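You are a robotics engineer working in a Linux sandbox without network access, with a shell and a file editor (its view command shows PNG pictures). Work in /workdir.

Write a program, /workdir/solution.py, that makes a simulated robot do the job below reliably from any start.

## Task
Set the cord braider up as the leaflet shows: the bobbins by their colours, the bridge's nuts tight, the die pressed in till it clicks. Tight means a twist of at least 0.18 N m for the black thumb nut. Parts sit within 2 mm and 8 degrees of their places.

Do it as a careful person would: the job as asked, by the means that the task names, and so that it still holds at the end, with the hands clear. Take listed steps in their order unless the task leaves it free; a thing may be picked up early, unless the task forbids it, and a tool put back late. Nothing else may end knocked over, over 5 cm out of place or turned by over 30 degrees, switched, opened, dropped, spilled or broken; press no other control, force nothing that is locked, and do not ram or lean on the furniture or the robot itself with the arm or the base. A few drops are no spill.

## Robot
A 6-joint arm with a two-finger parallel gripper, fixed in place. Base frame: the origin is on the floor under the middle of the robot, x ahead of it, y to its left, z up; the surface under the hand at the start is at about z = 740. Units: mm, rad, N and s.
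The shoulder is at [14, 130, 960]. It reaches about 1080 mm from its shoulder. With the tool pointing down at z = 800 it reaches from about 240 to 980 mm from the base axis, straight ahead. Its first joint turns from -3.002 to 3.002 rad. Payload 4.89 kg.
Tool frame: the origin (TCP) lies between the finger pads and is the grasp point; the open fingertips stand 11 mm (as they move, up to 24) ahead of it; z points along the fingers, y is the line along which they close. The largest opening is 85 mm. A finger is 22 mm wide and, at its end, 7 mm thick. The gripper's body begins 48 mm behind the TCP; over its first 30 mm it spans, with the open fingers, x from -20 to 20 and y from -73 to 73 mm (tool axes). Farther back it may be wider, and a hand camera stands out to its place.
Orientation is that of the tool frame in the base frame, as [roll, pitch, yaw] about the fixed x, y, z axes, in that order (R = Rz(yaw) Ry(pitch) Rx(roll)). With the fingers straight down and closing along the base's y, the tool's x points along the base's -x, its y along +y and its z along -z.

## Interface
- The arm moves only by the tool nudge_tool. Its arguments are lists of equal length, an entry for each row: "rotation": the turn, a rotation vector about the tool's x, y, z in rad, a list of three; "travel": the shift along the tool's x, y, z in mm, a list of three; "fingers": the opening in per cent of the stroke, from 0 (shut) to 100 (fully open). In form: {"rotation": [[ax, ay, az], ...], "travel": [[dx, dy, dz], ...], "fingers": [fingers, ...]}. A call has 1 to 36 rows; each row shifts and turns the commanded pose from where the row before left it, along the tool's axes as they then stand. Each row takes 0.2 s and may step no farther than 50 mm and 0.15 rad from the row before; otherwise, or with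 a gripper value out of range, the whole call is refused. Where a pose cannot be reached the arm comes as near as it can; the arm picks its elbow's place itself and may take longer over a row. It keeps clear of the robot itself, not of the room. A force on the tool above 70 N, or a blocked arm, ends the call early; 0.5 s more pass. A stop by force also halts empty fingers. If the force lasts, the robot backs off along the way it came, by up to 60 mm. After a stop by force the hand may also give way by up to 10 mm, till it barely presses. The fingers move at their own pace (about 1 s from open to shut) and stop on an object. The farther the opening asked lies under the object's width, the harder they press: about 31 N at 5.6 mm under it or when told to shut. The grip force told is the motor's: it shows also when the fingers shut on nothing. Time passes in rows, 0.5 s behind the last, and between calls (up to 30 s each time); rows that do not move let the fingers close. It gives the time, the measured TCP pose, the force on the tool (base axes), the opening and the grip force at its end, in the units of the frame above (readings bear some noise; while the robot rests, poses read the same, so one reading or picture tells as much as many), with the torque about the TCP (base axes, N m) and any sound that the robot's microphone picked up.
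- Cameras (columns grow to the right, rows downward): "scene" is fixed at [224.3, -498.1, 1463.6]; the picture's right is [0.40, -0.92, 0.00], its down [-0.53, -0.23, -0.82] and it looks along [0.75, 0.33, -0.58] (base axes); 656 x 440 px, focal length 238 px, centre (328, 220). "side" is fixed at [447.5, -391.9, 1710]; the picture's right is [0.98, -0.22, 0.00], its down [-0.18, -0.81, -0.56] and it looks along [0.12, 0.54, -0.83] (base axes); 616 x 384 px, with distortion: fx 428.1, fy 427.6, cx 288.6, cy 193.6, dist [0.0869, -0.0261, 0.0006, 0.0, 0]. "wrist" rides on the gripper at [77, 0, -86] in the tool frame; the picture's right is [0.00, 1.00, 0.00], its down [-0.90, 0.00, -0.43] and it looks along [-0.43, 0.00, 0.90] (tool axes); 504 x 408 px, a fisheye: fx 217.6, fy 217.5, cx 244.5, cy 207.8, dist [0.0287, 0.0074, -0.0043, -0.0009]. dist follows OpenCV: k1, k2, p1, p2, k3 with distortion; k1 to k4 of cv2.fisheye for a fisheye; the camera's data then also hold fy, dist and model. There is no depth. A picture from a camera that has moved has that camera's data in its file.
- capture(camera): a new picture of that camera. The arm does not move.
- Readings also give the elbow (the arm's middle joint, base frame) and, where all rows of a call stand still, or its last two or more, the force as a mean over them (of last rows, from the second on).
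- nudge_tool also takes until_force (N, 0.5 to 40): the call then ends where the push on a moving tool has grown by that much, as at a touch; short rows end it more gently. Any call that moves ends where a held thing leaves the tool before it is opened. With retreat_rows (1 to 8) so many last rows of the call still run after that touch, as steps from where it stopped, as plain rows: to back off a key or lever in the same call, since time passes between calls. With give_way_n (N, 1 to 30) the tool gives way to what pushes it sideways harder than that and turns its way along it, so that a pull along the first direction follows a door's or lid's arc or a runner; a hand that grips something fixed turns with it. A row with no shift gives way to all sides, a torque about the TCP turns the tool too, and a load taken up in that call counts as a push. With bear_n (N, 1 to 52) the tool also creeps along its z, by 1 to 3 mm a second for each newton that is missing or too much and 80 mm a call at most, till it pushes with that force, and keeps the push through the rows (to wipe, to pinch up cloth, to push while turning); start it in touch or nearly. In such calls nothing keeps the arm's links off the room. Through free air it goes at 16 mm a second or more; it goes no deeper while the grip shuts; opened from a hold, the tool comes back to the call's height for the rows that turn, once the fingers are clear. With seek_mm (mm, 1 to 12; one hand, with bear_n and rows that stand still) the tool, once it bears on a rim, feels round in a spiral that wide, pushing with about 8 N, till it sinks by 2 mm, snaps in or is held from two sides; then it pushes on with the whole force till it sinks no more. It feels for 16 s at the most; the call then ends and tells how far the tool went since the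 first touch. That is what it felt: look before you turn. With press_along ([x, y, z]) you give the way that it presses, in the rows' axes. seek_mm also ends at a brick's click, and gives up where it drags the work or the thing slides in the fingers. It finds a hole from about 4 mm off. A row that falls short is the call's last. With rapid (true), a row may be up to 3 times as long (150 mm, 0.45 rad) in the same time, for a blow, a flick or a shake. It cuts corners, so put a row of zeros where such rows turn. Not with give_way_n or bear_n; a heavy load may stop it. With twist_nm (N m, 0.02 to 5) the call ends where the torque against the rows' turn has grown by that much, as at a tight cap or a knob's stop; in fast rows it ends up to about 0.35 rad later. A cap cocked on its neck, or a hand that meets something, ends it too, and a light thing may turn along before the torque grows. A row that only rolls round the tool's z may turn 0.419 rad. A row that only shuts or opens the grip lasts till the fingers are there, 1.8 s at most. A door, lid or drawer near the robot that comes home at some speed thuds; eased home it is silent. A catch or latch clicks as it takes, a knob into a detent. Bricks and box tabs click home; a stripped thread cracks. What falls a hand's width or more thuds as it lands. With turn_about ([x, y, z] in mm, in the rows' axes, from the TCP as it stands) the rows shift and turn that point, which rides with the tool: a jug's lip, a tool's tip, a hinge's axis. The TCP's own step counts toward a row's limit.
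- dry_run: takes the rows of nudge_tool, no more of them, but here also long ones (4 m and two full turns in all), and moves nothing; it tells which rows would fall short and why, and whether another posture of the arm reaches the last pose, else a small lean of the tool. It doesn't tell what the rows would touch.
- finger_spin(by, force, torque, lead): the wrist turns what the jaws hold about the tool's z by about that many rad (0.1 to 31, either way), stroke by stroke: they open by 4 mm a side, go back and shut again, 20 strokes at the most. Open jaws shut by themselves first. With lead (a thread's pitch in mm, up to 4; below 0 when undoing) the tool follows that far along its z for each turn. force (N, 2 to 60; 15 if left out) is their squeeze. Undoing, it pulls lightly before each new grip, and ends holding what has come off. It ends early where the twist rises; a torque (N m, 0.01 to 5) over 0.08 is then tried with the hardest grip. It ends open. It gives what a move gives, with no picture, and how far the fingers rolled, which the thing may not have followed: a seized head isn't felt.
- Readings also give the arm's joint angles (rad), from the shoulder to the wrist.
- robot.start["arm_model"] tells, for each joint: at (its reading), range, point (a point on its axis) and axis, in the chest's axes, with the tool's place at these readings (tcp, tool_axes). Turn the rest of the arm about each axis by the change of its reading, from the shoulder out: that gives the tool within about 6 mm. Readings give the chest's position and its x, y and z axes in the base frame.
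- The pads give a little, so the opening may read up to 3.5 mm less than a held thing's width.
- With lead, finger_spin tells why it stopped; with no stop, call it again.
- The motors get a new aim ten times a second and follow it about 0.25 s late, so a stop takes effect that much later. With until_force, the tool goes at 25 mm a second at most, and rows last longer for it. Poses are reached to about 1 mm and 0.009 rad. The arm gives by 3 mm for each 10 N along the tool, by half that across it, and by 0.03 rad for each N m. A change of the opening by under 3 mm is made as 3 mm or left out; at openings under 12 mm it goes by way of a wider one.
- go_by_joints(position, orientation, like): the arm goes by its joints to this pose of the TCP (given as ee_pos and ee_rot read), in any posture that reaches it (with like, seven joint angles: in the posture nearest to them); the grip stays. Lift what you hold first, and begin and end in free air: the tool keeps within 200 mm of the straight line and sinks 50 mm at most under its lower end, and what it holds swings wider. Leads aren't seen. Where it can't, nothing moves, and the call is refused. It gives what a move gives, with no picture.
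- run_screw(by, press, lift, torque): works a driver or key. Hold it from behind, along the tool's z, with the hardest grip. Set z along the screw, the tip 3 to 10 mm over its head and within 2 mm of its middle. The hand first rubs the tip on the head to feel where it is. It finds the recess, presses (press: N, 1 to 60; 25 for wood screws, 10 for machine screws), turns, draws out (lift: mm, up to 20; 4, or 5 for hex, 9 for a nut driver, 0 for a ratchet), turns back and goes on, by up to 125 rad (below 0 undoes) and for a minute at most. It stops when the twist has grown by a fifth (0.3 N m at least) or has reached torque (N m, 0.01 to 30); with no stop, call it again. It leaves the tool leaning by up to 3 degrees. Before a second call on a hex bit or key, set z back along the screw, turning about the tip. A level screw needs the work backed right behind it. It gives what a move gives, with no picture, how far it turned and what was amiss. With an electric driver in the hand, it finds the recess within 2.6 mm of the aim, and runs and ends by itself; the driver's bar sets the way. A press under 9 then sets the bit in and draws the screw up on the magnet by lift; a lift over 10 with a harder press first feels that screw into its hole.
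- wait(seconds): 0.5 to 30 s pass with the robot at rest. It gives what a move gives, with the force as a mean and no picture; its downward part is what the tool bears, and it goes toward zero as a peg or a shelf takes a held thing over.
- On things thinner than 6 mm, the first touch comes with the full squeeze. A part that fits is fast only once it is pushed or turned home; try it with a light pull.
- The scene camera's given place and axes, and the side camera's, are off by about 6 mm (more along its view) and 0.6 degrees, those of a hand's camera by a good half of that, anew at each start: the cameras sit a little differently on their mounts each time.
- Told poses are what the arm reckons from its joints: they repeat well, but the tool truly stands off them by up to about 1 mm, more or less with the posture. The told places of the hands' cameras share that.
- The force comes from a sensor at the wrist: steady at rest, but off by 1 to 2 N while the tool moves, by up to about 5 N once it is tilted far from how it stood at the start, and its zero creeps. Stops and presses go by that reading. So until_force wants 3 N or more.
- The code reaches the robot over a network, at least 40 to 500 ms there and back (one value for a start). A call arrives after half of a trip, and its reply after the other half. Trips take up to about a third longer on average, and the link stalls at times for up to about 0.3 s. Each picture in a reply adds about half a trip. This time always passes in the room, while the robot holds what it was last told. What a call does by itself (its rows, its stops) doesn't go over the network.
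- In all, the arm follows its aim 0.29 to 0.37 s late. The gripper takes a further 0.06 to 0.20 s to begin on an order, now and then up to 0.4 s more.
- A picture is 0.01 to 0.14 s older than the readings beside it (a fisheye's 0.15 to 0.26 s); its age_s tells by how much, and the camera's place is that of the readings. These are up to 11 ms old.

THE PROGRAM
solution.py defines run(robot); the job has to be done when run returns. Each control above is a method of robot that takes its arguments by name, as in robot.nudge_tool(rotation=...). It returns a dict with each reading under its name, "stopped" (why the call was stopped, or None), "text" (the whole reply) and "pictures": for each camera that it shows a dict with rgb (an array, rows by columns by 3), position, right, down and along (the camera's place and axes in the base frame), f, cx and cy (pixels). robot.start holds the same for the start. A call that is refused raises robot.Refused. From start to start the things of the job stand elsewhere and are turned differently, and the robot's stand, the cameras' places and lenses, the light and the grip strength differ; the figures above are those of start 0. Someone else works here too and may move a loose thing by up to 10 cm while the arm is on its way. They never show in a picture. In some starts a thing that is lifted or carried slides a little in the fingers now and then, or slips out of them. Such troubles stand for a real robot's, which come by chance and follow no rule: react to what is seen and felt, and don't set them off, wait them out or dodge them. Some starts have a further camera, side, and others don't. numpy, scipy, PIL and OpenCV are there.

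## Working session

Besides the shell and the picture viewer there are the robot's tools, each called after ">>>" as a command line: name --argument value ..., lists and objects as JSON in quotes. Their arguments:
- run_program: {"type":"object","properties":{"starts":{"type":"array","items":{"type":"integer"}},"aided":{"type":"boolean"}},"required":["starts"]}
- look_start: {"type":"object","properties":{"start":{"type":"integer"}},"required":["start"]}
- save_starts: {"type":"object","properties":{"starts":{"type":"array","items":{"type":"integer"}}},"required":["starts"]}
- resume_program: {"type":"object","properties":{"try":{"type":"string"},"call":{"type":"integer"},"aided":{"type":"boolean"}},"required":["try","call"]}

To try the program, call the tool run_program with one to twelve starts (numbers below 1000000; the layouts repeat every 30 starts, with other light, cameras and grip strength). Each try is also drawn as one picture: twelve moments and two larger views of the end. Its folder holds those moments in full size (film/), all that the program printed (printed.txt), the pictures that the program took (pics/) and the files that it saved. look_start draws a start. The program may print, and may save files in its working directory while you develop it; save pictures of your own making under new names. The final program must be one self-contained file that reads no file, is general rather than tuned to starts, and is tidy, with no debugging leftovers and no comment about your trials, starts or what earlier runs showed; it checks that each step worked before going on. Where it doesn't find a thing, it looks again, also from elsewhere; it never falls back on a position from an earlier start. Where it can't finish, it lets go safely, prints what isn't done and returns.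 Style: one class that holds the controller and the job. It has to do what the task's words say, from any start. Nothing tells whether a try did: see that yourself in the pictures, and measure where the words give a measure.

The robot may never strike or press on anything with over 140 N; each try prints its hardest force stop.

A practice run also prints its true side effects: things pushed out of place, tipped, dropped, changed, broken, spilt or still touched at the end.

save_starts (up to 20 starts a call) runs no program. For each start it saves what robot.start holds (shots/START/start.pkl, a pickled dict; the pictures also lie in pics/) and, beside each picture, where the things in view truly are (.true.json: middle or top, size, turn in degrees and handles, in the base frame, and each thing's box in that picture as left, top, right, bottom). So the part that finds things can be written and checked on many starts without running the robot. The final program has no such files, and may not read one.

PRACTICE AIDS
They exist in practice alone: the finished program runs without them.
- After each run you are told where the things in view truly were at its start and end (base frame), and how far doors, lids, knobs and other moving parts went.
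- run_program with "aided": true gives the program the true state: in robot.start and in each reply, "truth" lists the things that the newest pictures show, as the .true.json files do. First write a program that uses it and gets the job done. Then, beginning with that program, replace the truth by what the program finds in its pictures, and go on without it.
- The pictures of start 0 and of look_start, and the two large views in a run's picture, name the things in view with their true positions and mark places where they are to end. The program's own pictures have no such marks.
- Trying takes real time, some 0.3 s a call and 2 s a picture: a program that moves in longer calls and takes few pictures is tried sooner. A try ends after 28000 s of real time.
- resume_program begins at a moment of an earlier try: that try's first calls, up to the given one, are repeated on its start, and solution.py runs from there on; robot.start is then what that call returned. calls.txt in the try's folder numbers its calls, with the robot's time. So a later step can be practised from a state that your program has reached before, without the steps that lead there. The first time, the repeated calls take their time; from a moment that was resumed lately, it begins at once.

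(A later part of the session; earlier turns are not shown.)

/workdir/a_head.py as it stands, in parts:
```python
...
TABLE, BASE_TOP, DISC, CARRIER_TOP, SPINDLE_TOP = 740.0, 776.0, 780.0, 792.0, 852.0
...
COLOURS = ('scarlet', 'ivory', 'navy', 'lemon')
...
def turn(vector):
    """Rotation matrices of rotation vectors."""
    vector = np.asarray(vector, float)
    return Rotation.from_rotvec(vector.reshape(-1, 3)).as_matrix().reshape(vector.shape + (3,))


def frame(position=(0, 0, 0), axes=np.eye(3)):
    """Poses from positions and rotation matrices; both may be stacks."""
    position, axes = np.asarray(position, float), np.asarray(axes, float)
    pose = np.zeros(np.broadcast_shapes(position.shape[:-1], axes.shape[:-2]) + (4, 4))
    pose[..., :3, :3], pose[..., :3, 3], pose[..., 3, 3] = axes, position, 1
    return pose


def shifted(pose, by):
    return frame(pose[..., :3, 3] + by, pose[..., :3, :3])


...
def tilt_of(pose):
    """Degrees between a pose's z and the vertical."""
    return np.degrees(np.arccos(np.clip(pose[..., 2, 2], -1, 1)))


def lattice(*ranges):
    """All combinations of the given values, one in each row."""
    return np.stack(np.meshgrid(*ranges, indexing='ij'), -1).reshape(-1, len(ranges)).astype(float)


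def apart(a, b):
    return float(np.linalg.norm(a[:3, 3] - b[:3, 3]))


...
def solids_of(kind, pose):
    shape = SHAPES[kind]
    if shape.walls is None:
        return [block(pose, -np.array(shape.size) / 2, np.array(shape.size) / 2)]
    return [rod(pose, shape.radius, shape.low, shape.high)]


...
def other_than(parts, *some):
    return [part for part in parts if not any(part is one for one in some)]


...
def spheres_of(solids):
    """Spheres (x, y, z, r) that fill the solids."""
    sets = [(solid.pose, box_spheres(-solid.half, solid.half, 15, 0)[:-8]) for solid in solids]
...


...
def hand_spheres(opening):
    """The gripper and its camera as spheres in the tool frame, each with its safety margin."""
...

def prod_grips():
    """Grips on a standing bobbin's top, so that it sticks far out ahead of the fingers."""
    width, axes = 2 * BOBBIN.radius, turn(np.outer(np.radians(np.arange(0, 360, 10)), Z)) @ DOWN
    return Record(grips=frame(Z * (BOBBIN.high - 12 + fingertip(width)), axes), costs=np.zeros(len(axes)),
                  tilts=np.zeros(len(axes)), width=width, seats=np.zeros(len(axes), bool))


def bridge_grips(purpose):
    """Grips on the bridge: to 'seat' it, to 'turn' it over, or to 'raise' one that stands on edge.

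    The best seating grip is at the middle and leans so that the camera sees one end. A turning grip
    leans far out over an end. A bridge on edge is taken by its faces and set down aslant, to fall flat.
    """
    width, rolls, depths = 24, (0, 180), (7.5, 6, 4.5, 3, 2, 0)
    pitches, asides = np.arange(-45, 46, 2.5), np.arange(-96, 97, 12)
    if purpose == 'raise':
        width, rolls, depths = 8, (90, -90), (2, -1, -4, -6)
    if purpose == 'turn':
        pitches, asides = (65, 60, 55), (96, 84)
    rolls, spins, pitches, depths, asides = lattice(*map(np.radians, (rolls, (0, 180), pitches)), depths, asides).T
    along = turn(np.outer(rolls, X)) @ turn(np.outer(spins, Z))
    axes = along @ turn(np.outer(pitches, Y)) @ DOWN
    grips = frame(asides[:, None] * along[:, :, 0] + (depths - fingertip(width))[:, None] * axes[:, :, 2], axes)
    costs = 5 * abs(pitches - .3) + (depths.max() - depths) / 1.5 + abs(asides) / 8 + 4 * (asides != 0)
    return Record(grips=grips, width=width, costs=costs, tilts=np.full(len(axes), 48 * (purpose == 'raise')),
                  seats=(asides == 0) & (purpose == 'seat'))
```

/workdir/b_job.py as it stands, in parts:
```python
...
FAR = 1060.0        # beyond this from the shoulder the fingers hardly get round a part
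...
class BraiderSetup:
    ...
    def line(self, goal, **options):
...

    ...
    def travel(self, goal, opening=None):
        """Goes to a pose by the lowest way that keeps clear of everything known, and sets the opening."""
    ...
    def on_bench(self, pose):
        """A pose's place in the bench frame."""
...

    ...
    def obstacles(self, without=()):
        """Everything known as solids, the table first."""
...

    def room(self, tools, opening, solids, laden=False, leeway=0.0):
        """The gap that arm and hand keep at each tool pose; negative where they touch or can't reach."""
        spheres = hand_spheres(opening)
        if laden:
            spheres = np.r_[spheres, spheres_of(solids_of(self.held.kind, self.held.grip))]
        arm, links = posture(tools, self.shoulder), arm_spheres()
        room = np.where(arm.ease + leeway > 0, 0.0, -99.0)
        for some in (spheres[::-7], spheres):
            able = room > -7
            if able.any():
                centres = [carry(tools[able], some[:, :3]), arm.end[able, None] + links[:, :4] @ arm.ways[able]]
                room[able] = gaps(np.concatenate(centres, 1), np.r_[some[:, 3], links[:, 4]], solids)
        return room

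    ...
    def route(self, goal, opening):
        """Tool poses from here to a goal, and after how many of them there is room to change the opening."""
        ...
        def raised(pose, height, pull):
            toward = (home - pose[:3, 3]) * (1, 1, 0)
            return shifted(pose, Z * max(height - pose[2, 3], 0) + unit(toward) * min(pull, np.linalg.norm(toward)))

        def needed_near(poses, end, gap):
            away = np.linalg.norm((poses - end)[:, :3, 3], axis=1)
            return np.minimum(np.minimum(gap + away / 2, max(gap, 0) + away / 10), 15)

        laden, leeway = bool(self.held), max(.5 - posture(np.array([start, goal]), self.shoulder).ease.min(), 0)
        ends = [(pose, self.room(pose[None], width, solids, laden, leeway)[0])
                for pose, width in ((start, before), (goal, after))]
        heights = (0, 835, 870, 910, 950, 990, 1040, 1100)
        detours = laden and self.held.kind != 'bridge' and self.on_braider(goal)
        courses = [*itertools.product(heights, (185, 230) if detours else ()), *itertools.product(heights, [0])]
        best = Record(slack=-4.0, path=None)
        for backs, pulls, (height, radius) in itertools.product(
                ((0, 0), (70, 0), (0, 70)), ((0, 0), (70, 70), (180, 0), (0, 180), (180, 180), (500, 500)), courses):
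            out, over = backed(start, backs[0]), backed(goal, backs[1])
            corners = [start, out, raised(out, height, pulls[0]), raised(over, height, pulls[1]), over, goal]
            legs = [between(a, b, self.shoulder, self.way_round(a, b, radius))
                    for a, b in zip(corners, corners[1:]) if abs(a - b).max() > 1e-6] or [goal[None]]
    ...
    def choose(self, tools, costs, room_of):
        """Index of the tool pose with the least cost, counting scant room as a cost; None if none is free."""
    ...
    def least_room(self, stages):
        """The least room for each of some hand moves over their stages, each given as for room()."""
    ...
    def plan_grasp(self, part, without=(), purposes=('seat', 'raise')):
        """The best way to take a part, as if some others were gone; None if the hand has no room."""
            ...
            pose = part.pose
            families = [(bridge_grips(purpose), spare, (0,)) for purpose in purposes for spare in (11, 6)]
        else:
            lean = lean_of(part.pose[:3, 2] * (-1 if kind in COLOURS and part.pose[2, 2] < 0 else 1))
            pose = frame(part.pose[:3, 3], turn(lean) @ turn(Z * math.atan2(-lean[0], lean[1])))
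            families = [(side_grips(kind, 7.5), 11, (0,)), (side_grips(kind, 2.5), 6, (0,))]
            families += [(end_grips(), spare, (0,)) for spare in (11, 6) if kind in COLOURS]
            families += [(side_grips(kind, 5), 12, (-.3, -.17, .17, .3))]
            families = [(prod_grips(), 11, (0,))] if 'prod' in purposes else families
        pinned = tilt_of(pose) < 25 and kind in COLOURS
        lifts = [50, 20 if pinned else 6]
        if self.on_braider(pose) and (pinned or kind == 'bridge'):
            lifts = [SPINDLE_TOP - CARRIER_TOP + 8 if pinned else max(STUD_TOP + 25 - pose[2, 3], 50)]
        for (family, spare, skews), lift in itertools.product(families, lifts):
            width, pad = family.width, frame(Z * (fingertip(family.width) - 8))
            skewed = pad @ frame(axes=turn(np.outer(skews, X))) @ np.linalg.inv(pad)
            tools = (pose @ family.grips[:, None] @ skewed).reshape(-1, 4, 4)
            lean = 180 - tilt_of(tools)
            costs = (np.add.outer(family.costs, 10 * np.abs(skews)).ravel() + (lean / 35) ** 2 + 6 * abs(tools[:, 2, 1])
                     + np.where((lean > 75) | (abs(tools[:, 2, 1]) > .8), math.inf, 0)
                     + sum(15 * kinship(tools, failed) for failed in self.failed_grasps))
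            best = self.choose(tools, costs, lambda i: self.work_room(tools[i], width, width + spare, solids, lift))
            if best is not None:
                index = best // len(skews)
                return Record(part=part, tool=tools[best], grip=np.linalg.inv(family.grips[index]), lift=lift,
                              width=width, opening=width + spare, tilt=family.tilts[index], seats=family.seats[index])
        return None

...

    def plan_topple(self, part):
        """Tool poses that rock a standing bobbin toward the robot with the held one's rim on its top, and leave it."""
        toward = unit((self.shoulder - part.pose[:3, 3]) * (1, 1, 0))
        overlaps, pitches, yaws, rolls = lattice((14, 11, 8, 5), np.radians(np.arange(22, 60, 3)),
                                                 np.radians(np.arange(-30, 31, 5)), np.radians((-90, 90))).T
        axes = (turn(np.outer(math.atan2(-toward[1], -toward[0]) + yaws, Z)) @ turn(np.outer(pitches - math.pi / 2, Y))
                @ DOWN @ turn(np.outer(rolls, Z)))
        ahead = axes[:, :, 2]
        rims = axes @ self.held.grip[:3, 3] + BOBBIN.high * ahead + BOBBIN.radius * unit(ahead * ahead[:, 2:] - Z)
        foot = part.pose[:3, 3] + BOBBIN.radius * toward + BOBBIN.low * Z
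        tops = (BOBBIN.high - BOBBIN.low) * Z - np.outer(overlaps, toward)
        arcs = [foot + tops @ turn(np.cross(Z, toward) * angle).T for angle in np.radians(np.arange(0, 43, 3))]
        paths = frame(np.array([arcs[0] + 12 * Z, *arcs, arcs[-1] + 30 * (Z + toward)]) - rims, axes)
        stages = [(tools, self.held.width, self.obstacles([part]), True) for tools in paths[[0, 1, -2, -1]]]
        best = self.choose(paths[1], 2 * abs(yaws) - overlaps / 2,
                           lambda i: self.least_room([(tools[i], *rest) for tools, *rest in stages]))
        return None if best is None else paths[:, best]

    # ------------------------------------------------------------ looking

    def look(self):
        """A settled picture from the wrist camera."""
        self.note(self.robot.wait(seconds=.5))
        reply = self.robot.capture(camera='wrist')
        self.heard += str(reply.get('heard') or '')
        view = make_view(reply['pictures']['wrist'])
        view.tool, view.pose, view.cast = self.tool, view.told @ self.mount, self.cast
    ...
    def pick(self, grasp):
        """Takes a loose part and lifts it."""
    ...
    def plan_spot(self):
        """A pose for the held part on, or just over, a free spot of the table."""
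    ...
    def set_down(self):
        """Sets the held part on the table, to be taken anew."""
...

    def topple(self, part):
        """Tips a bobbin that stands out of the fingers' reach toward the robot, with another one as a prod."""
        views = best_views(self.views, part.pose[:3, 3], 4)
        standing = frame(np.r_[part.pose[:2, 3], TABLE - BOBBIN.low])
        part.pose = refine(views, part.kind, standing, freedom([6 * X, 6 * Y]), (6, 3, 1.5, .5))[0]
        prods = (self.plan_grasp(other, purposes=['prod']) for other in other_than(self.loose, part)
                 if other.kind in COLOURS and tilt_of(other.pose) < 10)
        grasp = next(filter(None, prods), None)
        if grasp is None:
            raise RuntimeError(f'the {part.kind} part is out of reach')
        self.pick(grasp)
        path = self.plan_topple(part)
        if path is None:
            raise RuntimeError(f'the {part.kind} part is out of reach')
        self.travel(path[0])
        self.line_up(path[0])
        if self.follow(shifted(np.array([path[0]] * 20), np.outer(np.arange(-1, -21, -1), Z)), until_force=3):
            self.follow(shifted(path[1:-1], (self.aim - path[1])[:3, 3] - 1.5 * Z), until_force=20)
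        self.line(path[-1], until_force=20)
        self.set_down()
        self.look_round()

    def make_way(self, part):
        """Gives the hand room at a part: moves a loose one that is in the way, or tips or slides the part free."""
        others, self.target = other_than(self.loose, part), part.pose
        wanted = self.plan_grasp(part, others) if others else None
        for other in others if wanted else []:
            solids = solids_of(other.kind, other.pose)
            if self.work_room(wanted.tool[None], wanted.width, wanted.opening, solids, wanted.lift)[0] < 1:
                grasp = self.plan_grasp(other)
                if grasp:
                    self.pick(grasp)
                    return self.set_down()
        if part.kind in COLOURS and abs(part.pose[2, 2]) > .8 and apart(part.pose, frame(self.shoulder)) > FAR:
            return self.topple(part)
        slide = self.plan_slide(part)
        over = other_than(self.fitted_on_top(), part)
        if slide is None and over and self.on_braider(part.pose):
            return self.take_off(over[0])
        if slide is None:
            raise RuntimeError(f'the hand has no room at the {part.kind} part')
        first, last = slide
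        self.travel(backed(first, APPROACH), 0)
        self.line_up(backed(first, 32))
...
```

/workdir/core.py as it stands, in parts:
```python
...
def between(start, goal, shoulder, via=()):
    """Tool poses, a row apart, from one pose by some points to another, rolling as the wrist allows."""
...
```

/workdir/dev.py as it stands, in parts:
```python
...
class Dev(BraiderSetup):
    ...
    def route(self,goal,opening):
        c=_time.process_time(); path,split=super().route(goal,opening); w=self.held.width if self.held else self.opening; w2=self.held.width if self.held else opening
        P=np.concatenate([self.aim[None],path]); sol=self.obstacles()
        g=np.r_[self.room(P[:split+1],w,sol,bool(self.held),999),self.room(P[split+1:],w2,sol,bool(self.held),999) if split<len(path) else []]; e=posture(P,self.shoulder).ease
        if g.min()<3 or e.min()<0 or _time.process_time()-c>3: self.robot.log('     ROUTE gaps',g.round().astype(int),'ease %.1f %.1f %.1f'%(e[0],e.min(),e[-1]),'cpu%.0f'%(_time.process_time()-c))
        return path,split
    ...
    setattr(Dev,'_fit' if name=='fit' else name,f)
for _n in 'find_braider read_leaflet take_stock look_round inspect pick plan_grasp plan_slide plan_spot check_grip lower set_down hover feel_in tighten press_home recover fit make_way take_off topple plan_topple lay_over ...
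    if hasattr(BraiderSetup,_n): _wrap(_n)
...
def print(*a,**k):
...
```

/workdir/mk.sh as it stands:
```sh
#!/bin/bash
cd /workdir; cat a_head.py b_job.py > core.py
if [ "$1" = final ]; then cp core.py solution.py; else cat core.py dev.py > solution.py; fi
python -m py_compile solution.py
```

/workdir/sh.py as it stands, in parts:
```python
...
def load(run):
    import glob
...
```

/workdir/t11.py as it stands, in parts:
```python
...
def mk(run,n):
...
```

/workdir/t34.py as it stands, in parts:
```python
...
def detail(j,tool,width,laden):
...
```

```bash
cd /workdir; cp a_head.py v/a_head_8prod.py; cp b_job.py v/b_job_8prod.py; python - <<'E'
import re
a=open('a_head.py').read()
i=a.index('def prod_grips():'); k=a.index('def bridge_grips(')
a=a[:i]+a[k:]
open('a_head.py','w').write(a)
b=open('b_job.py').read()
b=b.replace("            families = [(prod_grips(), 11, (0,))] if 'prod' in purposes else families\n","")
i=b.index('    def plan_topple('); k=b.index('    # ------------------------------------------------------------ looking')
b=b[:i]+'''    def plan_rake(self, part):
        """First and last tool pose of a move that draws a part nearer with the held bridge's far end."""
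        away, grip = part.pose[:3, 3] - self.shoulder, self.held.grip
        slopes, yaws, rolls, rises = lattice(np.radians(np.arange(40, 80, 2)), np.radians(np.arange(-24, 25, 4)),
                                             (0, math.pi), (8, 16, 30)).T
        headings = turn(np.outer(math.atan2(away[1], away[0]) + yaws, Z))
        body, outward = spheres_of(solids_of(part.kind, part.pose)), headings[:, :, 0]
        beyond = ((outward @ (body[:, :3] - part.pose[:3, 3]).T + body[:, 3]).max(1) + 15
                  + ((body[:, 2] + body[:, 3]).max() - TABLE - rises) / np.tan(slopes))
        tips = np.c_[part.pose[:2, 3] + outward[:, :2] * beyond[:, None], TABLE + rises]
        firsts = (frame(tips, headings @ turn(np.outer(slopes, Y)) @ turn(np.outer(rolls, X))) @ frame(-132 * X)
                  @ frame(axes=turn(Z * math.pi * (grip[2, 0] < 0))) @ np.linalg.inv(grip))
        lasts = shifted(firsts, -outward * (beyond[:, None] + 70))
        solids, costs = self.obstacles([part]), 3 * abs(yaws) + rises / 4 - 4 * slopes
        best = self.choose(firsts, costs, lambda i: self.least_room(
            [(tools[i], self.held.width, solids, True) for tools in
             (*np.linspace(firsts, lasts, 4), shifted(firsts, 60 * Z), shifted(lasts, 60 * Z))]))
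        return None if best is None else (firsts[best], lasts[best])

'''+b[k:]
i=b.index('    def topple('); k=b.index('    def make_way(')
b=b[:i]+'''    def rake(self, part):
        """Draws a part that is out of the fingers' reach toward the robot, with the bridge as a rake."""
        grasps = [self.plan_grasp(other, purposes=['turn']) for other in self.loose if other.kind == 'bridge']
        if not any(grasps):
            raise RuntimeError(f'the {part.kind} part is out of reach')
        self.pick(grasps[0])
        stroke = self.plan_rake(part)
        if stroke is None:
            raise RuntimeError(f'the {part.kind} part is out of reach')
        first, last = stroke
        self.travel(shifted(first, 60 * Z))
        if not self.line(first, until_force=5):
            self.line(last, until_force=8)
        self.line(shifted(self.aim, 60 * Z), until_force=8)
        self.set_down()

'''+b[k:]
b=b.replace('''        if part.kind in COLOURS and abs(part.pose[2, 2]) > .8 and apart(part.pose, frame(self.shoulder)) > FAR:
            return self.topple(part)
''','''        if part.kind != 'bridge' and apart(part.pose, frame(self.shoulder)) > FAR:
            return self.rake(part)
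''').replace("or tips or slides the part free","or rakes or slides the part free")
open('b_job.py','w').write(b)
E
sed -i 's/topple plan_topple/rake plan_rake/' dev.py; ./mk.sh; cat > t38.py <<'E'
from t11 import *
from t34 import detail
import time
for run,n,lo in (('043_start152',180,141),('043_start152',217,196),('022_start28',172,145),('022_start28',209,190)):
    d,s,j=mk(run,n)
    part=max([p for p in j.loose if p.kind=='navy'] or [None],key=lambda p:p and apart(p.pose,frame(j.shoulder)))
    print(run,j.on_bench(part.pose),tilt_of(part.pose),apart(part.pose,frame(j.shoulder)))
    g=[j.plan_grasp(o,purposes=['turn']) for o in j.loose if o.kind=='bridge']
    if not any(g): print('no grasp',g); continue
    g=g[0]; print('grasp',j.on_bench(g.tool),tilt_of(g.tool),g.tool[:3,2])
    j.held=Record(kind=g.part.kind,width=24,grip=g.grip,tilt=0); j.loose=other_than(j.loose,g.part); j.aim=j.tool=shifted(g.tool,50*Z)
    t=time.time(); P=j.plan_rake(part)
    if P is None: print('no plan'); continue
    for p in P: print('  ',j.on_bench(p).round(),tilt_of(p).round(),[j.on_bench(p@g.grip@frame(X*e)).round() for e in (-132,132)],detail(j,p,24,True))
    path,_=j.route(shifted(P[0],60*Z),41); print(len(path),time.time()-t)
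E
OMP_NUM_THREADS=1 python t38.py 2>&1 | cut -c1-260
```

```text
043_start152 [288.02 239.04 769.39] 0.0 1127.4832892304353
grasp [-100.07 -192.58  773.06] 124.99999999999999 [ 0.58 -0.58 -0.57]
   [231. 234. 951.] 119.0 [array([227., 234., 985.]), array([342., 244., 748.])] gap 7.6 solid 0 at [   0. -300.  370.] sphere [122.   8. 193.   4.] spare 23 roll 0.06
   [107. 224. 951.] 119.0 [array([103., 223., 985.]), array([218., 233., 748.])] gap 7.5 solid 44 at [275.  -2. 852.] sphere [ 92.  -8. 151.   4.] spare 144 roll 0.07
Traceback (most recent call last):
  File "/workdir/t38.py", line 15, in <module>
    path,_=j.route(shifted(P[0],60*Z),41); print(len(path),time.time()-t)
           ~~~~~~~^^^^^^^^^^^^^^^^^^^^^^^
  File "/workdir/core.py", line 1002, in route
    raise RuntimeError('no clear way for the arm')
RuntimeError: no clear way for the arm
```

```bash
cd /workdir; cat >> t38.py <<'E'
E
python - <<'E'
s=open('/workdir/t38.py').read()
s=s.replace("    path,_=j.route(shifted(P[0],60*Z),41); print(len(path),time.time()-t)","""    goal=shifted(P[0],60*Z); print(' start',detail(j,j.aim,24,True)); print(' goal',detail(j,goal,24,True))
    try: path,_=j.route(goal,41); print(len(path),time.time()-t)
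    except RuntimeError as e:
        print(e); a=shifted(j.aim,Z*(1100-j.aim[2,3])); b=shifted(goal,Z*(1100-goal[2,3])-180*j.bench[:3,0])
        for p in between(a,b,j.shoulder)[::2]: print('   ',j.on_bench(p).round(),tilt_of(p).round(),[j.on_bench(p@g.grip@frame(X*e)).round() for e in (132,)],detail(j,p,24,True))""")
open('/workdir/t38.py','w').write(s)
E
OMP_NUM_THREADS=1 python t38.py 2>&1 | cut -c1-220
```

```text
043_start152 [288.02 239.04 769.39] 0.0 1127.4832892304353
grasp [-100.07 -192.58  773.06] 124.99999999999999 [ 0.58 -0.58 -0.57]
   [231. 234. 951.] 119.0 [array([227., 234., 985.]), array([342., 244., 748.])] gap 7.6 solid 0 at [   0. -300.  370.] sphere [122.   8. 193.   4.] spare 23 roll 0.06
   [107. 224. 951.] 119.0 [array([103., 223., 985.]), array([218., 233., 748.])] gap 7.5 solid 44 at [275.  -2. 852.] sphere [ 92.  -8. 151.   4.] spare 144 roll 0.07
 start gap 42.4 solid 5 at [  0.   0. 758.] sphere [-11. -25.  18.   0.] spare 239 roll 2.84
 goal gap 12.4 solid 44 at [275.  -2. 852.] sphere [33. -8. 67.  4.] spare 19 roll 0.06
no clear way for the arm
    [ -94. -176. 1100.] 125.0 [array([ 137., -159., 1089.])] gap 176.4 solid 8 at [   0. -120.  898.] sphere [48. -8. 88.  4.] spare 242 roll 2.73
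    [ -82. -141. 1100.] 124.0 [array([ 145.,  -93., 1085.])] gap 169.2 solid 8 at [   0. -120.  898.] sphere [45. -8. 83.  4.] spare 250 roll 2.53
    [ -70. -107. 1100.] 124.0 [array([ 148.,  -31., 1074.])] gap 169.3 solid 8 at [   0. -120.  898.] sphere [33. -8. 67.  4.] spare 260 roll 2.32
    [ -58.  -73. 1100.] 123.0 [array([ 147.,   27., 1058.])] gap 165.8 solid 44 at [275.  -2. 852.] sphere [122.   8. 193.   4.] spare 272 roll 2.11
    [ -46.  -39. 1100.] 123.0 [array([ 144.,   79., 1038.])] gap 157.9 solid 44 at [275.  -2. 852.] sphere [122.   8. 193.   4.] spare 286 roll 1.89
    [ -34.   -5. 1100.] 122.0 [array([ 140.,  124., 1015.])] gap 145.6 solid 12 at [  0. 120. 898.] sphere [ 85.  -8. 141.   4.] spare 301 roll 1.68
    [ -22.   29. 1100.] 122.0 [array([135., 160., 990.])] gap 128.2 solid 12 at [  0. 120. 898.] sphere [ 81.  -8. 135.   4.] spare 292 roll 1.46
    [ -10.   64. 1100.] 121.0 [array([132., 189., 965.])] gap 119.2 solid 12 at [  0. 120. 898.] sphere [ 78.  -8. 130.   4.] spare 275 roll 1.23
    [   3.   98. 1100.] 121.0 [array([130., 210., 942.])] gap 118.2 solid 12 at [  0. 120. 898.] sphere [ 70.  -8. 120.   4.] spare 256 roll 1.01
    [  15.  132. 1100.] 120.0 [array([132., 225., 923.])] gap 112.3 solid 44 at [275.  -2. 852.] sphere [122.  -8. 193.   4.] spare 236 roll 0.78
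    [  27.  166. 1100.] 120.0 [array([138., 234., 908.])] gap 100.9 solid 44 at [275.  -2. 852.] sphere [122.  -8. 193.   4.] spare 215 roll 0.55
    [  39.  200. 1100.] 119.0 [array([148., 240., 899.])] gap 88.9 solid 44 at [275.  -2. 852.] sphere [122.  -8. 193.   4.] spare 193 roll 0.32
    [  51.  234. 1100.] 119.0 [array([162., 244., 897.])] gap 76.6 solid 44 at [275.  -2. 852.] sphere [122.  -8. 193.   4.] spare 169 roll 0.08
043_start152 [278.92 238.03 772.76] 15.996828230155113 1118.0361117934726
grasp [ -99.65 -192.63  773.06] 125.00000000000001 [ 0.58 -0.58 -0.57]
   [227. 234. 951.] 119.0 [array([222., 233., 985.]), array([338., 243., 748.])] gap 7.6 solid 0 at [   0. -300.  370.] sphere [122.   8. 193.   4.] spare 27 roll 0.06
   [ 98. 223. 951.] 119.0 [array([ 94., 222., 985.]), array([209., 232., 748.])] gap 6.8 solid 44 at [275.  -2. 852.] sphere [ 96.  -8. 156.   4.] spare 153 roll 0.07
 start gap 42.4 solid 5 at [  0.   0. 758.] sphere [-11. -25.  18.   0.] spare 239 roll 2.84
 goal gap 12.1 solid 44 at [275.  -2. 852.] sphere [37. -8. 72.  4.] spare 24 roll 0.06
no clear way for the arm
    [ -94. -176. 1100.] 125.0 [array([ 137., -159., 1089.])] gap 176.4 solid 8 at [   0. -120.  898.] sphere [48. -8. 88.  4.] spare 242 roll 2.73
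    [ -82. -141. 1100.] 124.0 [array([ 144.,  -93., 1085.])] gap 169.2 solid 8 at [   0. -120.  898.] sphere [45. -8. 83.  4.] spare 250 roll 2.53
    [ -70. -107. 1100.] 124.0 [array([ 147.,  -31., 1074.])] gap 169.3 solid 8 at [   0. -120.  898.] sphere [33. -8. 67.  4.] spare 259 roll 2.32
    [ -59.  -73. 1100.] 123.0 [array([ 146.,   27., 1058.])] gap 166.6 solid 44 at [275.  -2. 852.] sphere [122.   8. 193.   4.] spare 271 roll 2.11
    [ -47.  -39. 1100.] 123.0 [array([ 143.,   79., 1038.])] gap 159.1 solid 44 at [275.  -2. 852.] sphere [122.   8. 193.   4.] spare 284 roll 1.89
    [ -35.   -5. 1100.] 122.0 [array([ 138.,  124., 1015.])] gap 144.8 solid 12 at [  0. 120. 898.] sphere [ 85.  -8. 141.   4.] spare 300 roll 1.67
    [ -24.   29. 1100.] 122.0 [array([133., 160., 990.])] gap 127.0 solid 12 at [  0. 120. 898.] sphere [ 81.  -8. 135.   4.] spare 294 roll 1.45
    [ -12.   63. 1100.] 121.0 [array([129., 189., 965.])] gap 117.7 solid 12 at [  0. 120. 898.] sphere [ 78.  -8. 130.   4.] spare 277 roll 1.23
    [  -0.   97. 1100.] 121.0 [array([127., 210., 942.])] gap 116.3 solid 12 at [  0. 120. 898.] sphere [ 74.  -8. 125.   4.] spare 259 roll 1.01
    [  12.  131. 1100.] 120.0 [array([129., 224., 923.])] gap 115.1 solid 44 at [275.  -2. 852.] sphere [122.  -8. 193.   4.] spare 239 roll 0.78
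    [  23.  165. 1100.] 120.0 [array([134., 233., 908.])] gap 103.9 solid 44 at [275.  -2. 852.] sphere [122.  -8. 193.   4.] spare 218 roll 0.55
    [  35.  199. 1100.] 119.0 [array([144., 239., 899.])] gap 92.1 solid 44 at [275.  -2. 852.] sphere [122.  -8. 193.   4.] spare 196 roll 0.32
    [  47.  234. 1100.] 119.0 [array([158., 243., 897.])] gap 77.6 solid 1 at [-300.  637. 1250.] sphere [ -8.  59. -70.   9.] spare 173 roll 0.08
022_start28 [265.01 276.94 768.  ] 0.0 1134.662061415703
no grasp [None]
022_start28 [265.14 276.78 768.  ] 0.0 1134.7115298784518
no grasp [None]
```

```bash
cd /workdir; python - <<'E'
a=open('a_head.py').read()
a=a.replace('''    """Grips on the bridge: to 'seat' it, to 'turn' it over, or to 'raise' one that stands on edge.

    The best seating grip is at the middle and leans so that the camera sees one end. A turning grip
    leans far out over an end. A bridge on edge is taken by its faces and set down aslant, to fall flat.
''','''    """Grips on the bridge: to 'seat' it, to 'turn' it over, to 'rake' with it, or to 'raise' one that stands on edge.

    The best seating grip is at the middle and leans so that the camera sees one end. Turning and raking
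    grips lean far out over an end. A bridge on edge is taken by its faces and set down aslant, to fall flat.
''')
a=a.replace('''        pitches, asides = (65, 60, 55), (96, 84)
''','''        pitches, asides = (65, 60, 55), (96, 84)
    if purpose == 'rake':
        pitches, asides, depths = (-50, -45), (-114,), (7.5, 6)
''')
open('a_head.py','w').write(a)
b=open('b_job.py').read()
b=b.replace('''    def room(self, tools, opening, solids, laden=False, leeway=0.0):
        """The gap that arm and hand keep at each tool pose; negative where they touch or can't reach."""
        spheres = hand_spheres(opening)
        if laden:
            spheres = np.r_[spheres, spheres_of(solids_of(self.held.kind, self.held.grip))]
''','''    def room(self, tools, opening, solids, load=None, leeway=0.0):
        """The gap that arm, hand and load keep at each tool pose; negative where they touch or can't reach."""
        spheres = hand_spheres(opening)
        if load:
            spheres = np.r_[spheres, spheres_of(solids_of(load.kind, load.grip))]
''')
b=b.replace("laden, leeway = bool(self.held), max(","load, leeway = self.held, max(").replace("solids, laden, leeway","solids, load, leeway").replace("detours = laden and self.held.kind != 'bridge'","detours = load and load.kind != 'bridge'")
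b=b.replace('''                return Record(part=part, tool=tools[best], grip=np.linalg.inv(family.grips[index]), lift=lift,
                              width=width, opening=width + spare, tilt=family.tilts[index], seats=family.seats[index])''','''                return Record(part=part, kind=kind, tool=tools[best], grip=np.linalg.inv(family.grips[index]),
                              lift=lift, width=width, opening=width + spare, tilt=family.tilts[index],
                              seats=family.seats[index])''')
i=b.index('    def plan_rake('); k=b.index('    # ------------------------------------------------------------ looking')
b=b[:i]+'''    def plan_rake(self, part, grasp):
        """Tool poses that reach over a part with the bridge's far end, dip it, draw the part nearer and lift."""
        away = part.pose[:3, 3] - self.shoulder
        slopes, yaws, rolls, rises = lattice(*map(np.radians, (
            np.arange(40, 80, 2), np.arange(-24, 25, 4), np.arange(0, 360, 10))), (8, 16)).T
        headings = turn(np.outer(math.atan2(away[1], away[0]) + yaws, Z))
        body, outward = spheres_of(solids_of(part.kind, part.pose)), headings[:, :, 0]
        beyond = ((outward @ (body[:, :3] - part.pose[:3, 3]).T + body[:, 3]).max(1) + 15
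                  + ((body[:, 2] + body[:, 3]).max() - TABLE - rises) / np.tan(slopes))
        tips = np.c_[part.pose[:2, 3] + outward[:, :2] * beyond[:, None], TABLE + rises]
        firsts = (frame(tips, headings @ turn(np.outer(slopes, Y)) @ turn(np.outer(rolls, X))) @ frame(-132 * X)
                  @ frame(axes=turn(Z * math.pi * (grasp.grip[2, 0] < 0))) @ np.linalg.inv(grasp.grip))
        lasts, solids = shifted(firsts, -outward * (beyond[:, None] + 70)), self.obstacles([part, grasp.part])
        corners = np.array([shifted(lasts, 70 * Z), shifted(firsts, 70 * Z), firsts, lasts])
        costs = 3 * abs(yaws) + rises / 4 - 4 * slopes + 8 * abs(np.sin(rolls))
        best = self.choose(firsts, costs, lambda i: self.least_room(
            [(tools, grasp.width, solids, grasp) for side in (2, 0)
             for tools in np.linspace(corners[side, i], corners[side + 1, i], 4)]))
        return None if best is None else corners[[0, 1, 2, 3, 0], best]

'''+b[k:]
i=b.index('    def rake('); k=b.index('    def make_way(')
b=b[:i]+'''    def rake(self, part):
        """Draws a part that is out of the fingers' reach toward the robot, with the bridge as a rake."""
        for bridge, purpose in itertools.product(self.loose, ('turn', 'rake')):
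            grasp = self.plan_grasp(bridge, purposes=[purpose]) if bridge.kind == 'bridge' else None
            stroke = grasp and self.plan_rake(part, grasp)
            if stroke is not None:
                self.pick(grasp)
                self.travel(stroke[0])
                for corner in stroke[1:]:
                    self.line(corner, until_force=8)
                return self.set_down()
        raise RuntimeError(f'the {part.kind} part is out of reach')

'''+b[k:]
open('b_job.py','w').write(b)
E
sed -i 's/bool(self.held),999/self.held,999/g' dev.py; ./mk.sh; cat > t38.py <<'E'
from t11 import *
from t34 import detail
import time
for run,n,lo in (('043_start152',180,141),('022_start28',172,145)):
  for purpose in ('turn','rake'):
    d,s,j=mk(run,n)
    part=max([p for p in j.loose if p.kind=='navy'] or [None],key=lambda p:p and apart(p.pose,frame(j.shoulder)))
    print(run,purpose,j.on_bench(part.pose),tilt_of(part.pose),apart(part.pose,frame(j.shoulder)))
    g=[j.plan_grasp(o,purposes=[purpose]) for o in j.loose if o.kind=='bridge']
    if not any(g): print('no grasp',g); continue
    g=g[0]; print('grasp',j.on_bench(g.tool),tilt_of(g.tool),g.tool[:3,2])
    t=time.time(); P=j.plan_rake(part,g)
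    j.held=Record(kind=g.part.kind,width=24,grip=g.grip,tilt=0); j.loose=other_than(j.loose,g.part); j.aim=j.tool=shifted(g.tool,50*Z)
    if P is None: print('no plan'); continue
    for p in P[:4]: print('  ',j.on_bench(p).round(),tilt_of(p).round(),[j.on_bench(p@g.grip@frame(X*e)).round() for e in (-132,132)],(p@g.grip)[2,1].round(2),detail(j,p,24,True))
    try:
        path,_=j.route(P[0],41); print(len(path),time.time()-t)
        j.aim=j.tool=P[-1]; place=j.plan_spot(); print(j.on_bench(place),tilt_of(place)); path,_=j.route(shifted(place, 25 * Z) @ np.linalg.inv(j.held.grip),41); print(len(path))
    except RuntimeError as e: print(e)
E
OMP_NUM_THREADS=1 python t38.py 2>&1 | cut -c1-220
```

```text
043_start152 turn [288.02 239.04 769.39] 0.0 1127.4832892304353
grasp [-100.07 -192.58  773.06] 124.99999999999999 [ 0.58 -0.58 -0.57]
   [ 107.  224. 1021.] 119.0 [array([ 103.,  223., 1055.]), array([218., 233., 818.])] 0.0 gap 8.6 solid 44 at [275.  -2. 852.] sphere [114.  -8. 182.   4.] spare 138 roll 0.07
   [ 231.  234. 1021.] 119.0 [array([ 227.,  234., 1055.]), array([342., 244., 818.])] 0.0 gap 12.6 solid 44 at [275.  -2. 852.] sphere [37. -8. 72.  4.] spare 18 roll 0.06
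   [231. 234. 951.] 119.0 [array([227., 234., 985.]), array([342., 244., 748.])] 0.0 gap 7.6 solid 0 at [   0. -300.  370.] sphere [122.   8. 193.   4.] spare 23 roll 0.06
   [107. 224. 951.] 119.0 [array([103., 223., 985.]), array([218., 233., 748.])] 0.0 gap 7.5 solid 44 at [275.  -2. 852.] sphere [ 92.  -8. 151.   4.] spare 144 roll 0.07
33 2.7601535320281982
[-220.  160.  760.] 0.0
27
043_start152 rake [288.02 239.04 769.39] 0.0 1127.4832892304353
grasp [-126.85 -192.57  774.57] 135.0 [ 0.5  -0.5  -0.71]
   [ 102.  228. 1049.] 112.0 [array([ 111.,  224., 1059.]), array([218., 233., 818.])] -0.14 gap 9.1 solid 44 at [275.  -2. 852.] sphere [-167.    8.  184.    4.] spare 117 roll -2.79
   [ 224.  238. 1049.] 112.0 [array([ 233.,  234., 1059.]), array([340., 243., 818.])] -0.14 gap 13.1 solid 44 at [275.  -2. 852.] sphere [-67.   8.  85.   4.] spare 2 roll -2.81
   [224. 238. 979.] 112.0 [array([233., 234., 989.]), array([340., 243., 748.])] -0.14 gap 6.5 solid 0 at [   0. -300.  370.] sphere [-171.    8.  189.    4.] spare 7 roll -2.81
   [102. 228. 979.] 112.0 [array([111., 224., 989.]), array([218., 233., 748.])] -0.14 gap 6.5 solid 0 at [   0. -300.  370.] sphere [-171.    8.  189.    4.] spare 123 roll -2.79
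29 0.2839674949645996
[-260.  160.  760.] 8.537736462515939e-07
26
022_start28 turn [265.01 276.94 768.  ] 0.0 1134.662061415703
no grasp [None]
022_start28 rake [265.01 276.94 768.  ] 0.0 1134.662061415703
grasp [-127.02 -192.57  774.57] 135.0 [ 0.71 -0.   -0.71]
   [ 136.  153. 1053.] 113.0 [array([215., 228., 818.]), array([ 143.,  160., 1063.])] 0.0 gap 58.1 solid 45 at [265. 277. 768.] sphere [-171.   -3.  189.    4.] spare 114 roll 2.82
   [ 222.  236. 1053.] 113.0 [array([301., 311., 818.]), array([ 229.,  243., 1063.])] 0.0 gap 37.8 solid 45 at [265. 277. 768.] sphere [-171.   -3.  189.    4.] spare 6 roll 2.87
   [222. 236. 983.] 113.0 [array([301., 311., 748.]), array([229., 243., 993.])] 0.0 gap 7.7 solid 0 at [   0. -300.  370.] sphere [-171.    8.  189.    4.] spare 11 roll 2.87
   [136. 153. 983.] 113.0 [array([215., 228., 748.]), array([143., 160., 993.])] 0.0 gap 7.7 solid 0 at [   0. -300.  370.] sphere [-171.    8.  189.    4.] spare 120 roll 2.82
32 0.38027334213256836
[-260.  160.  760.] 0.0
35
```

```bash
cd /workdir; OMP_NUM_THREADS=1 python res.py 022_start28 172 8; grep -n '^\[17[0-9] ' runs/022_start28/log.txt | cut -c1-170 | head -20; sed -n 168,176p runs/022_start28/calls.txt | cut -c1-150; ls -la solution.py
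```

```text
176:[170 300s]      . nudge_ 13 0.0  pos [886.  203.  920.7] F [-0.1  0.5 -0.8] Tz -0.02 w 29.1 q6 0.778   
177:[172 301s]    check_grip -> False ERR[-0.17  0.19 -0.59] T0/0  cpu0
178:[173 303s]      . nudge_ 1 0.0  pos [885.8 204.3 912.8] F [-0.3  0.2  0. ] Tz 0.0 w 29.1 q6 0.784   
179:[173 303s]   hover -> [ 68.4  28.3 820. ]T0   cpu0
180:[174 307s]      . nudge_ 2 0.0 {'until_force': 5} pos [885.9 204.2 846.2] F [-0.1  0.3  0.9] Tz -0.01 w 29.1 q6 0.782 stopped in row 2: the force on the tool changed 
181:[174 307s]   lower -> -0.69   cpu0
182:[175 308s]      . nudge_ 1 47.674418604651166  pos [885.9 204.2 846.2] F [-0.5  0.2  0.1] Tz 0.0 w 40.4 q6 0.782   
183:[176 310s]      . nudge_ 2 47.674418604651166  pos [886.  204.  911.1] F [-0.2  0.4 -0.6] Tz -0.02 w 40.4 q6 0.782   
184:[178 311s]      sees navy True 0.66 [ 0.09 -0.26  0.1 ] ERR[-0.95  0.36  0.1 ] T0/0
185:[178 311s]  fit -> None   cpu8
186:[178 311s]  >> fit (navy, [-28.3 -68.4 820. ]T0)
187:[178 311s]   plan_grasp -> None   cpu0
188:[178 311s]   >> make_way ({kind=navy pose=[265.  276.9 768. ]T0})
189:[178 311s]    plan_grasp -> None   cpu0
190:[178 311s]    plan_push -> None   cpu0
191:[178 311s]   make_way RAISED the hand has no room at the navy part 
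192:[178 311s]   recover -> None   cpu0
193:[179 314s]      . nudge_ 1 100.0  pos [886.1 204.  910.9] F [-0.3  0.5 -0.6] Tz -0.02 w 85.2 q6 0.782   
168 293.7 s nudge_tool
169 296.6 s nudge_tool
170 300.1 s nudge_tool
171 301.3 s wait
172 301.5 s capture
173 302.8 s nudge_tool
174 306.7 s nudge_tool
175 308.2 s nudge_tool
176 309.5 s nudge_tool
-rw-r--r-- 1 agent agent 3705076 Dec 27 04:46 solution.py
```

>>> resume_program --try "022_start28" --call 172 --aided true

```text
start 28: the program ran to its end; ended at 623 s after 157 calls; force stops 0; side effects: none; picture: runs/044_start28/film.png
truly, at the start (base frame, mm): scarlet bobbin middle [671.0, 247.0, 768.0], turned -124.0 degrees; ivory bobbin middle [601.0, 433.0, 768.0], turned -49.0 degrees; navy bobbin middle [1051.0, 364.0, 768.0], turned -166.0 degrees; lemon bobbin middle [859.0, 326.0, 768.0], turned -75.0 degrees; ivory bobbin middle [928.0, 338.0, 771.0], turned -135.0 degrees; scarlet bobbin middle [989.0, 479.0, 768.0], turned 20.0 degrees; lemon bobbin middle [764.0, 441.0, 776.0], turned 124.0 degrees; navy bobbin middle [612.0, 278.0, 768.0], turned 90.0 degrees; die bridge middle [818.0, -18.0, 762.0], turned 0.0 degrees; black thumb nut middle [697.0, -104.0, 749.0], turned 93.0 degrees; black thumb nut middle [828.0, -118.0, 747.0], turned 140.0 degrees; braiding die middle [900.0, -107.0, 749.0], turned -40.0 degrees; brass bush middle [703.0, -205.0, 754.0], turned -90.0 degrees; bridge board middle [818.0, -45.0, 749.0], turned -90.0 degrees
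truly, at the end (base frame, mm): scarlet bobbin middle [749.0, 204.0, 820.0], turned -124.0 degrees; ivory bobbin middle [789.0, 244.0, 820.0], turned -44.0 degrees; navy bobbin middle [790.0, 107.0, 820.0], turned -154.0 degrees; lemon bobbin middle [846.0, 244.0, 820.0], turned -75.0 degrees; ivory bobbin middle [886.0, 146.0, 820.0], turned -134.0 degrees; scarlet bobbin middle [846.0, 107.0, 820.0], turned 15.0 degrees; lemon bobbin middle [750.0, 147.0, 820.0], turned 108.0 degrees; navy bobbin middle [887.0, 203.0, 820.0], turned 57.0 degrees; die bridge middle [560.0, 337.0, 744.0], turned 70.0 degrees; black thumb nut middle [697.0, -104.0, 749.0], turned 93.0 degrees; black thumb nut middle [828.0, -118.0, 747.0], turned 140.0 degrees; braiding die middle [900.0, -107.0, 749.0], turned -40.0 degrees; bobbin board middle [816.0, 415.0, 751.0], turned -90.0 degrees; bridge board middle [818.0, -45.0, 749.0], turned -90.0 degrees; braider leaflet middle [1086.0, 51.0, 873.0], turned -90.0 degrees
Trying again: the navy part is not in the fingers
done
calls 157 time 622.4
```

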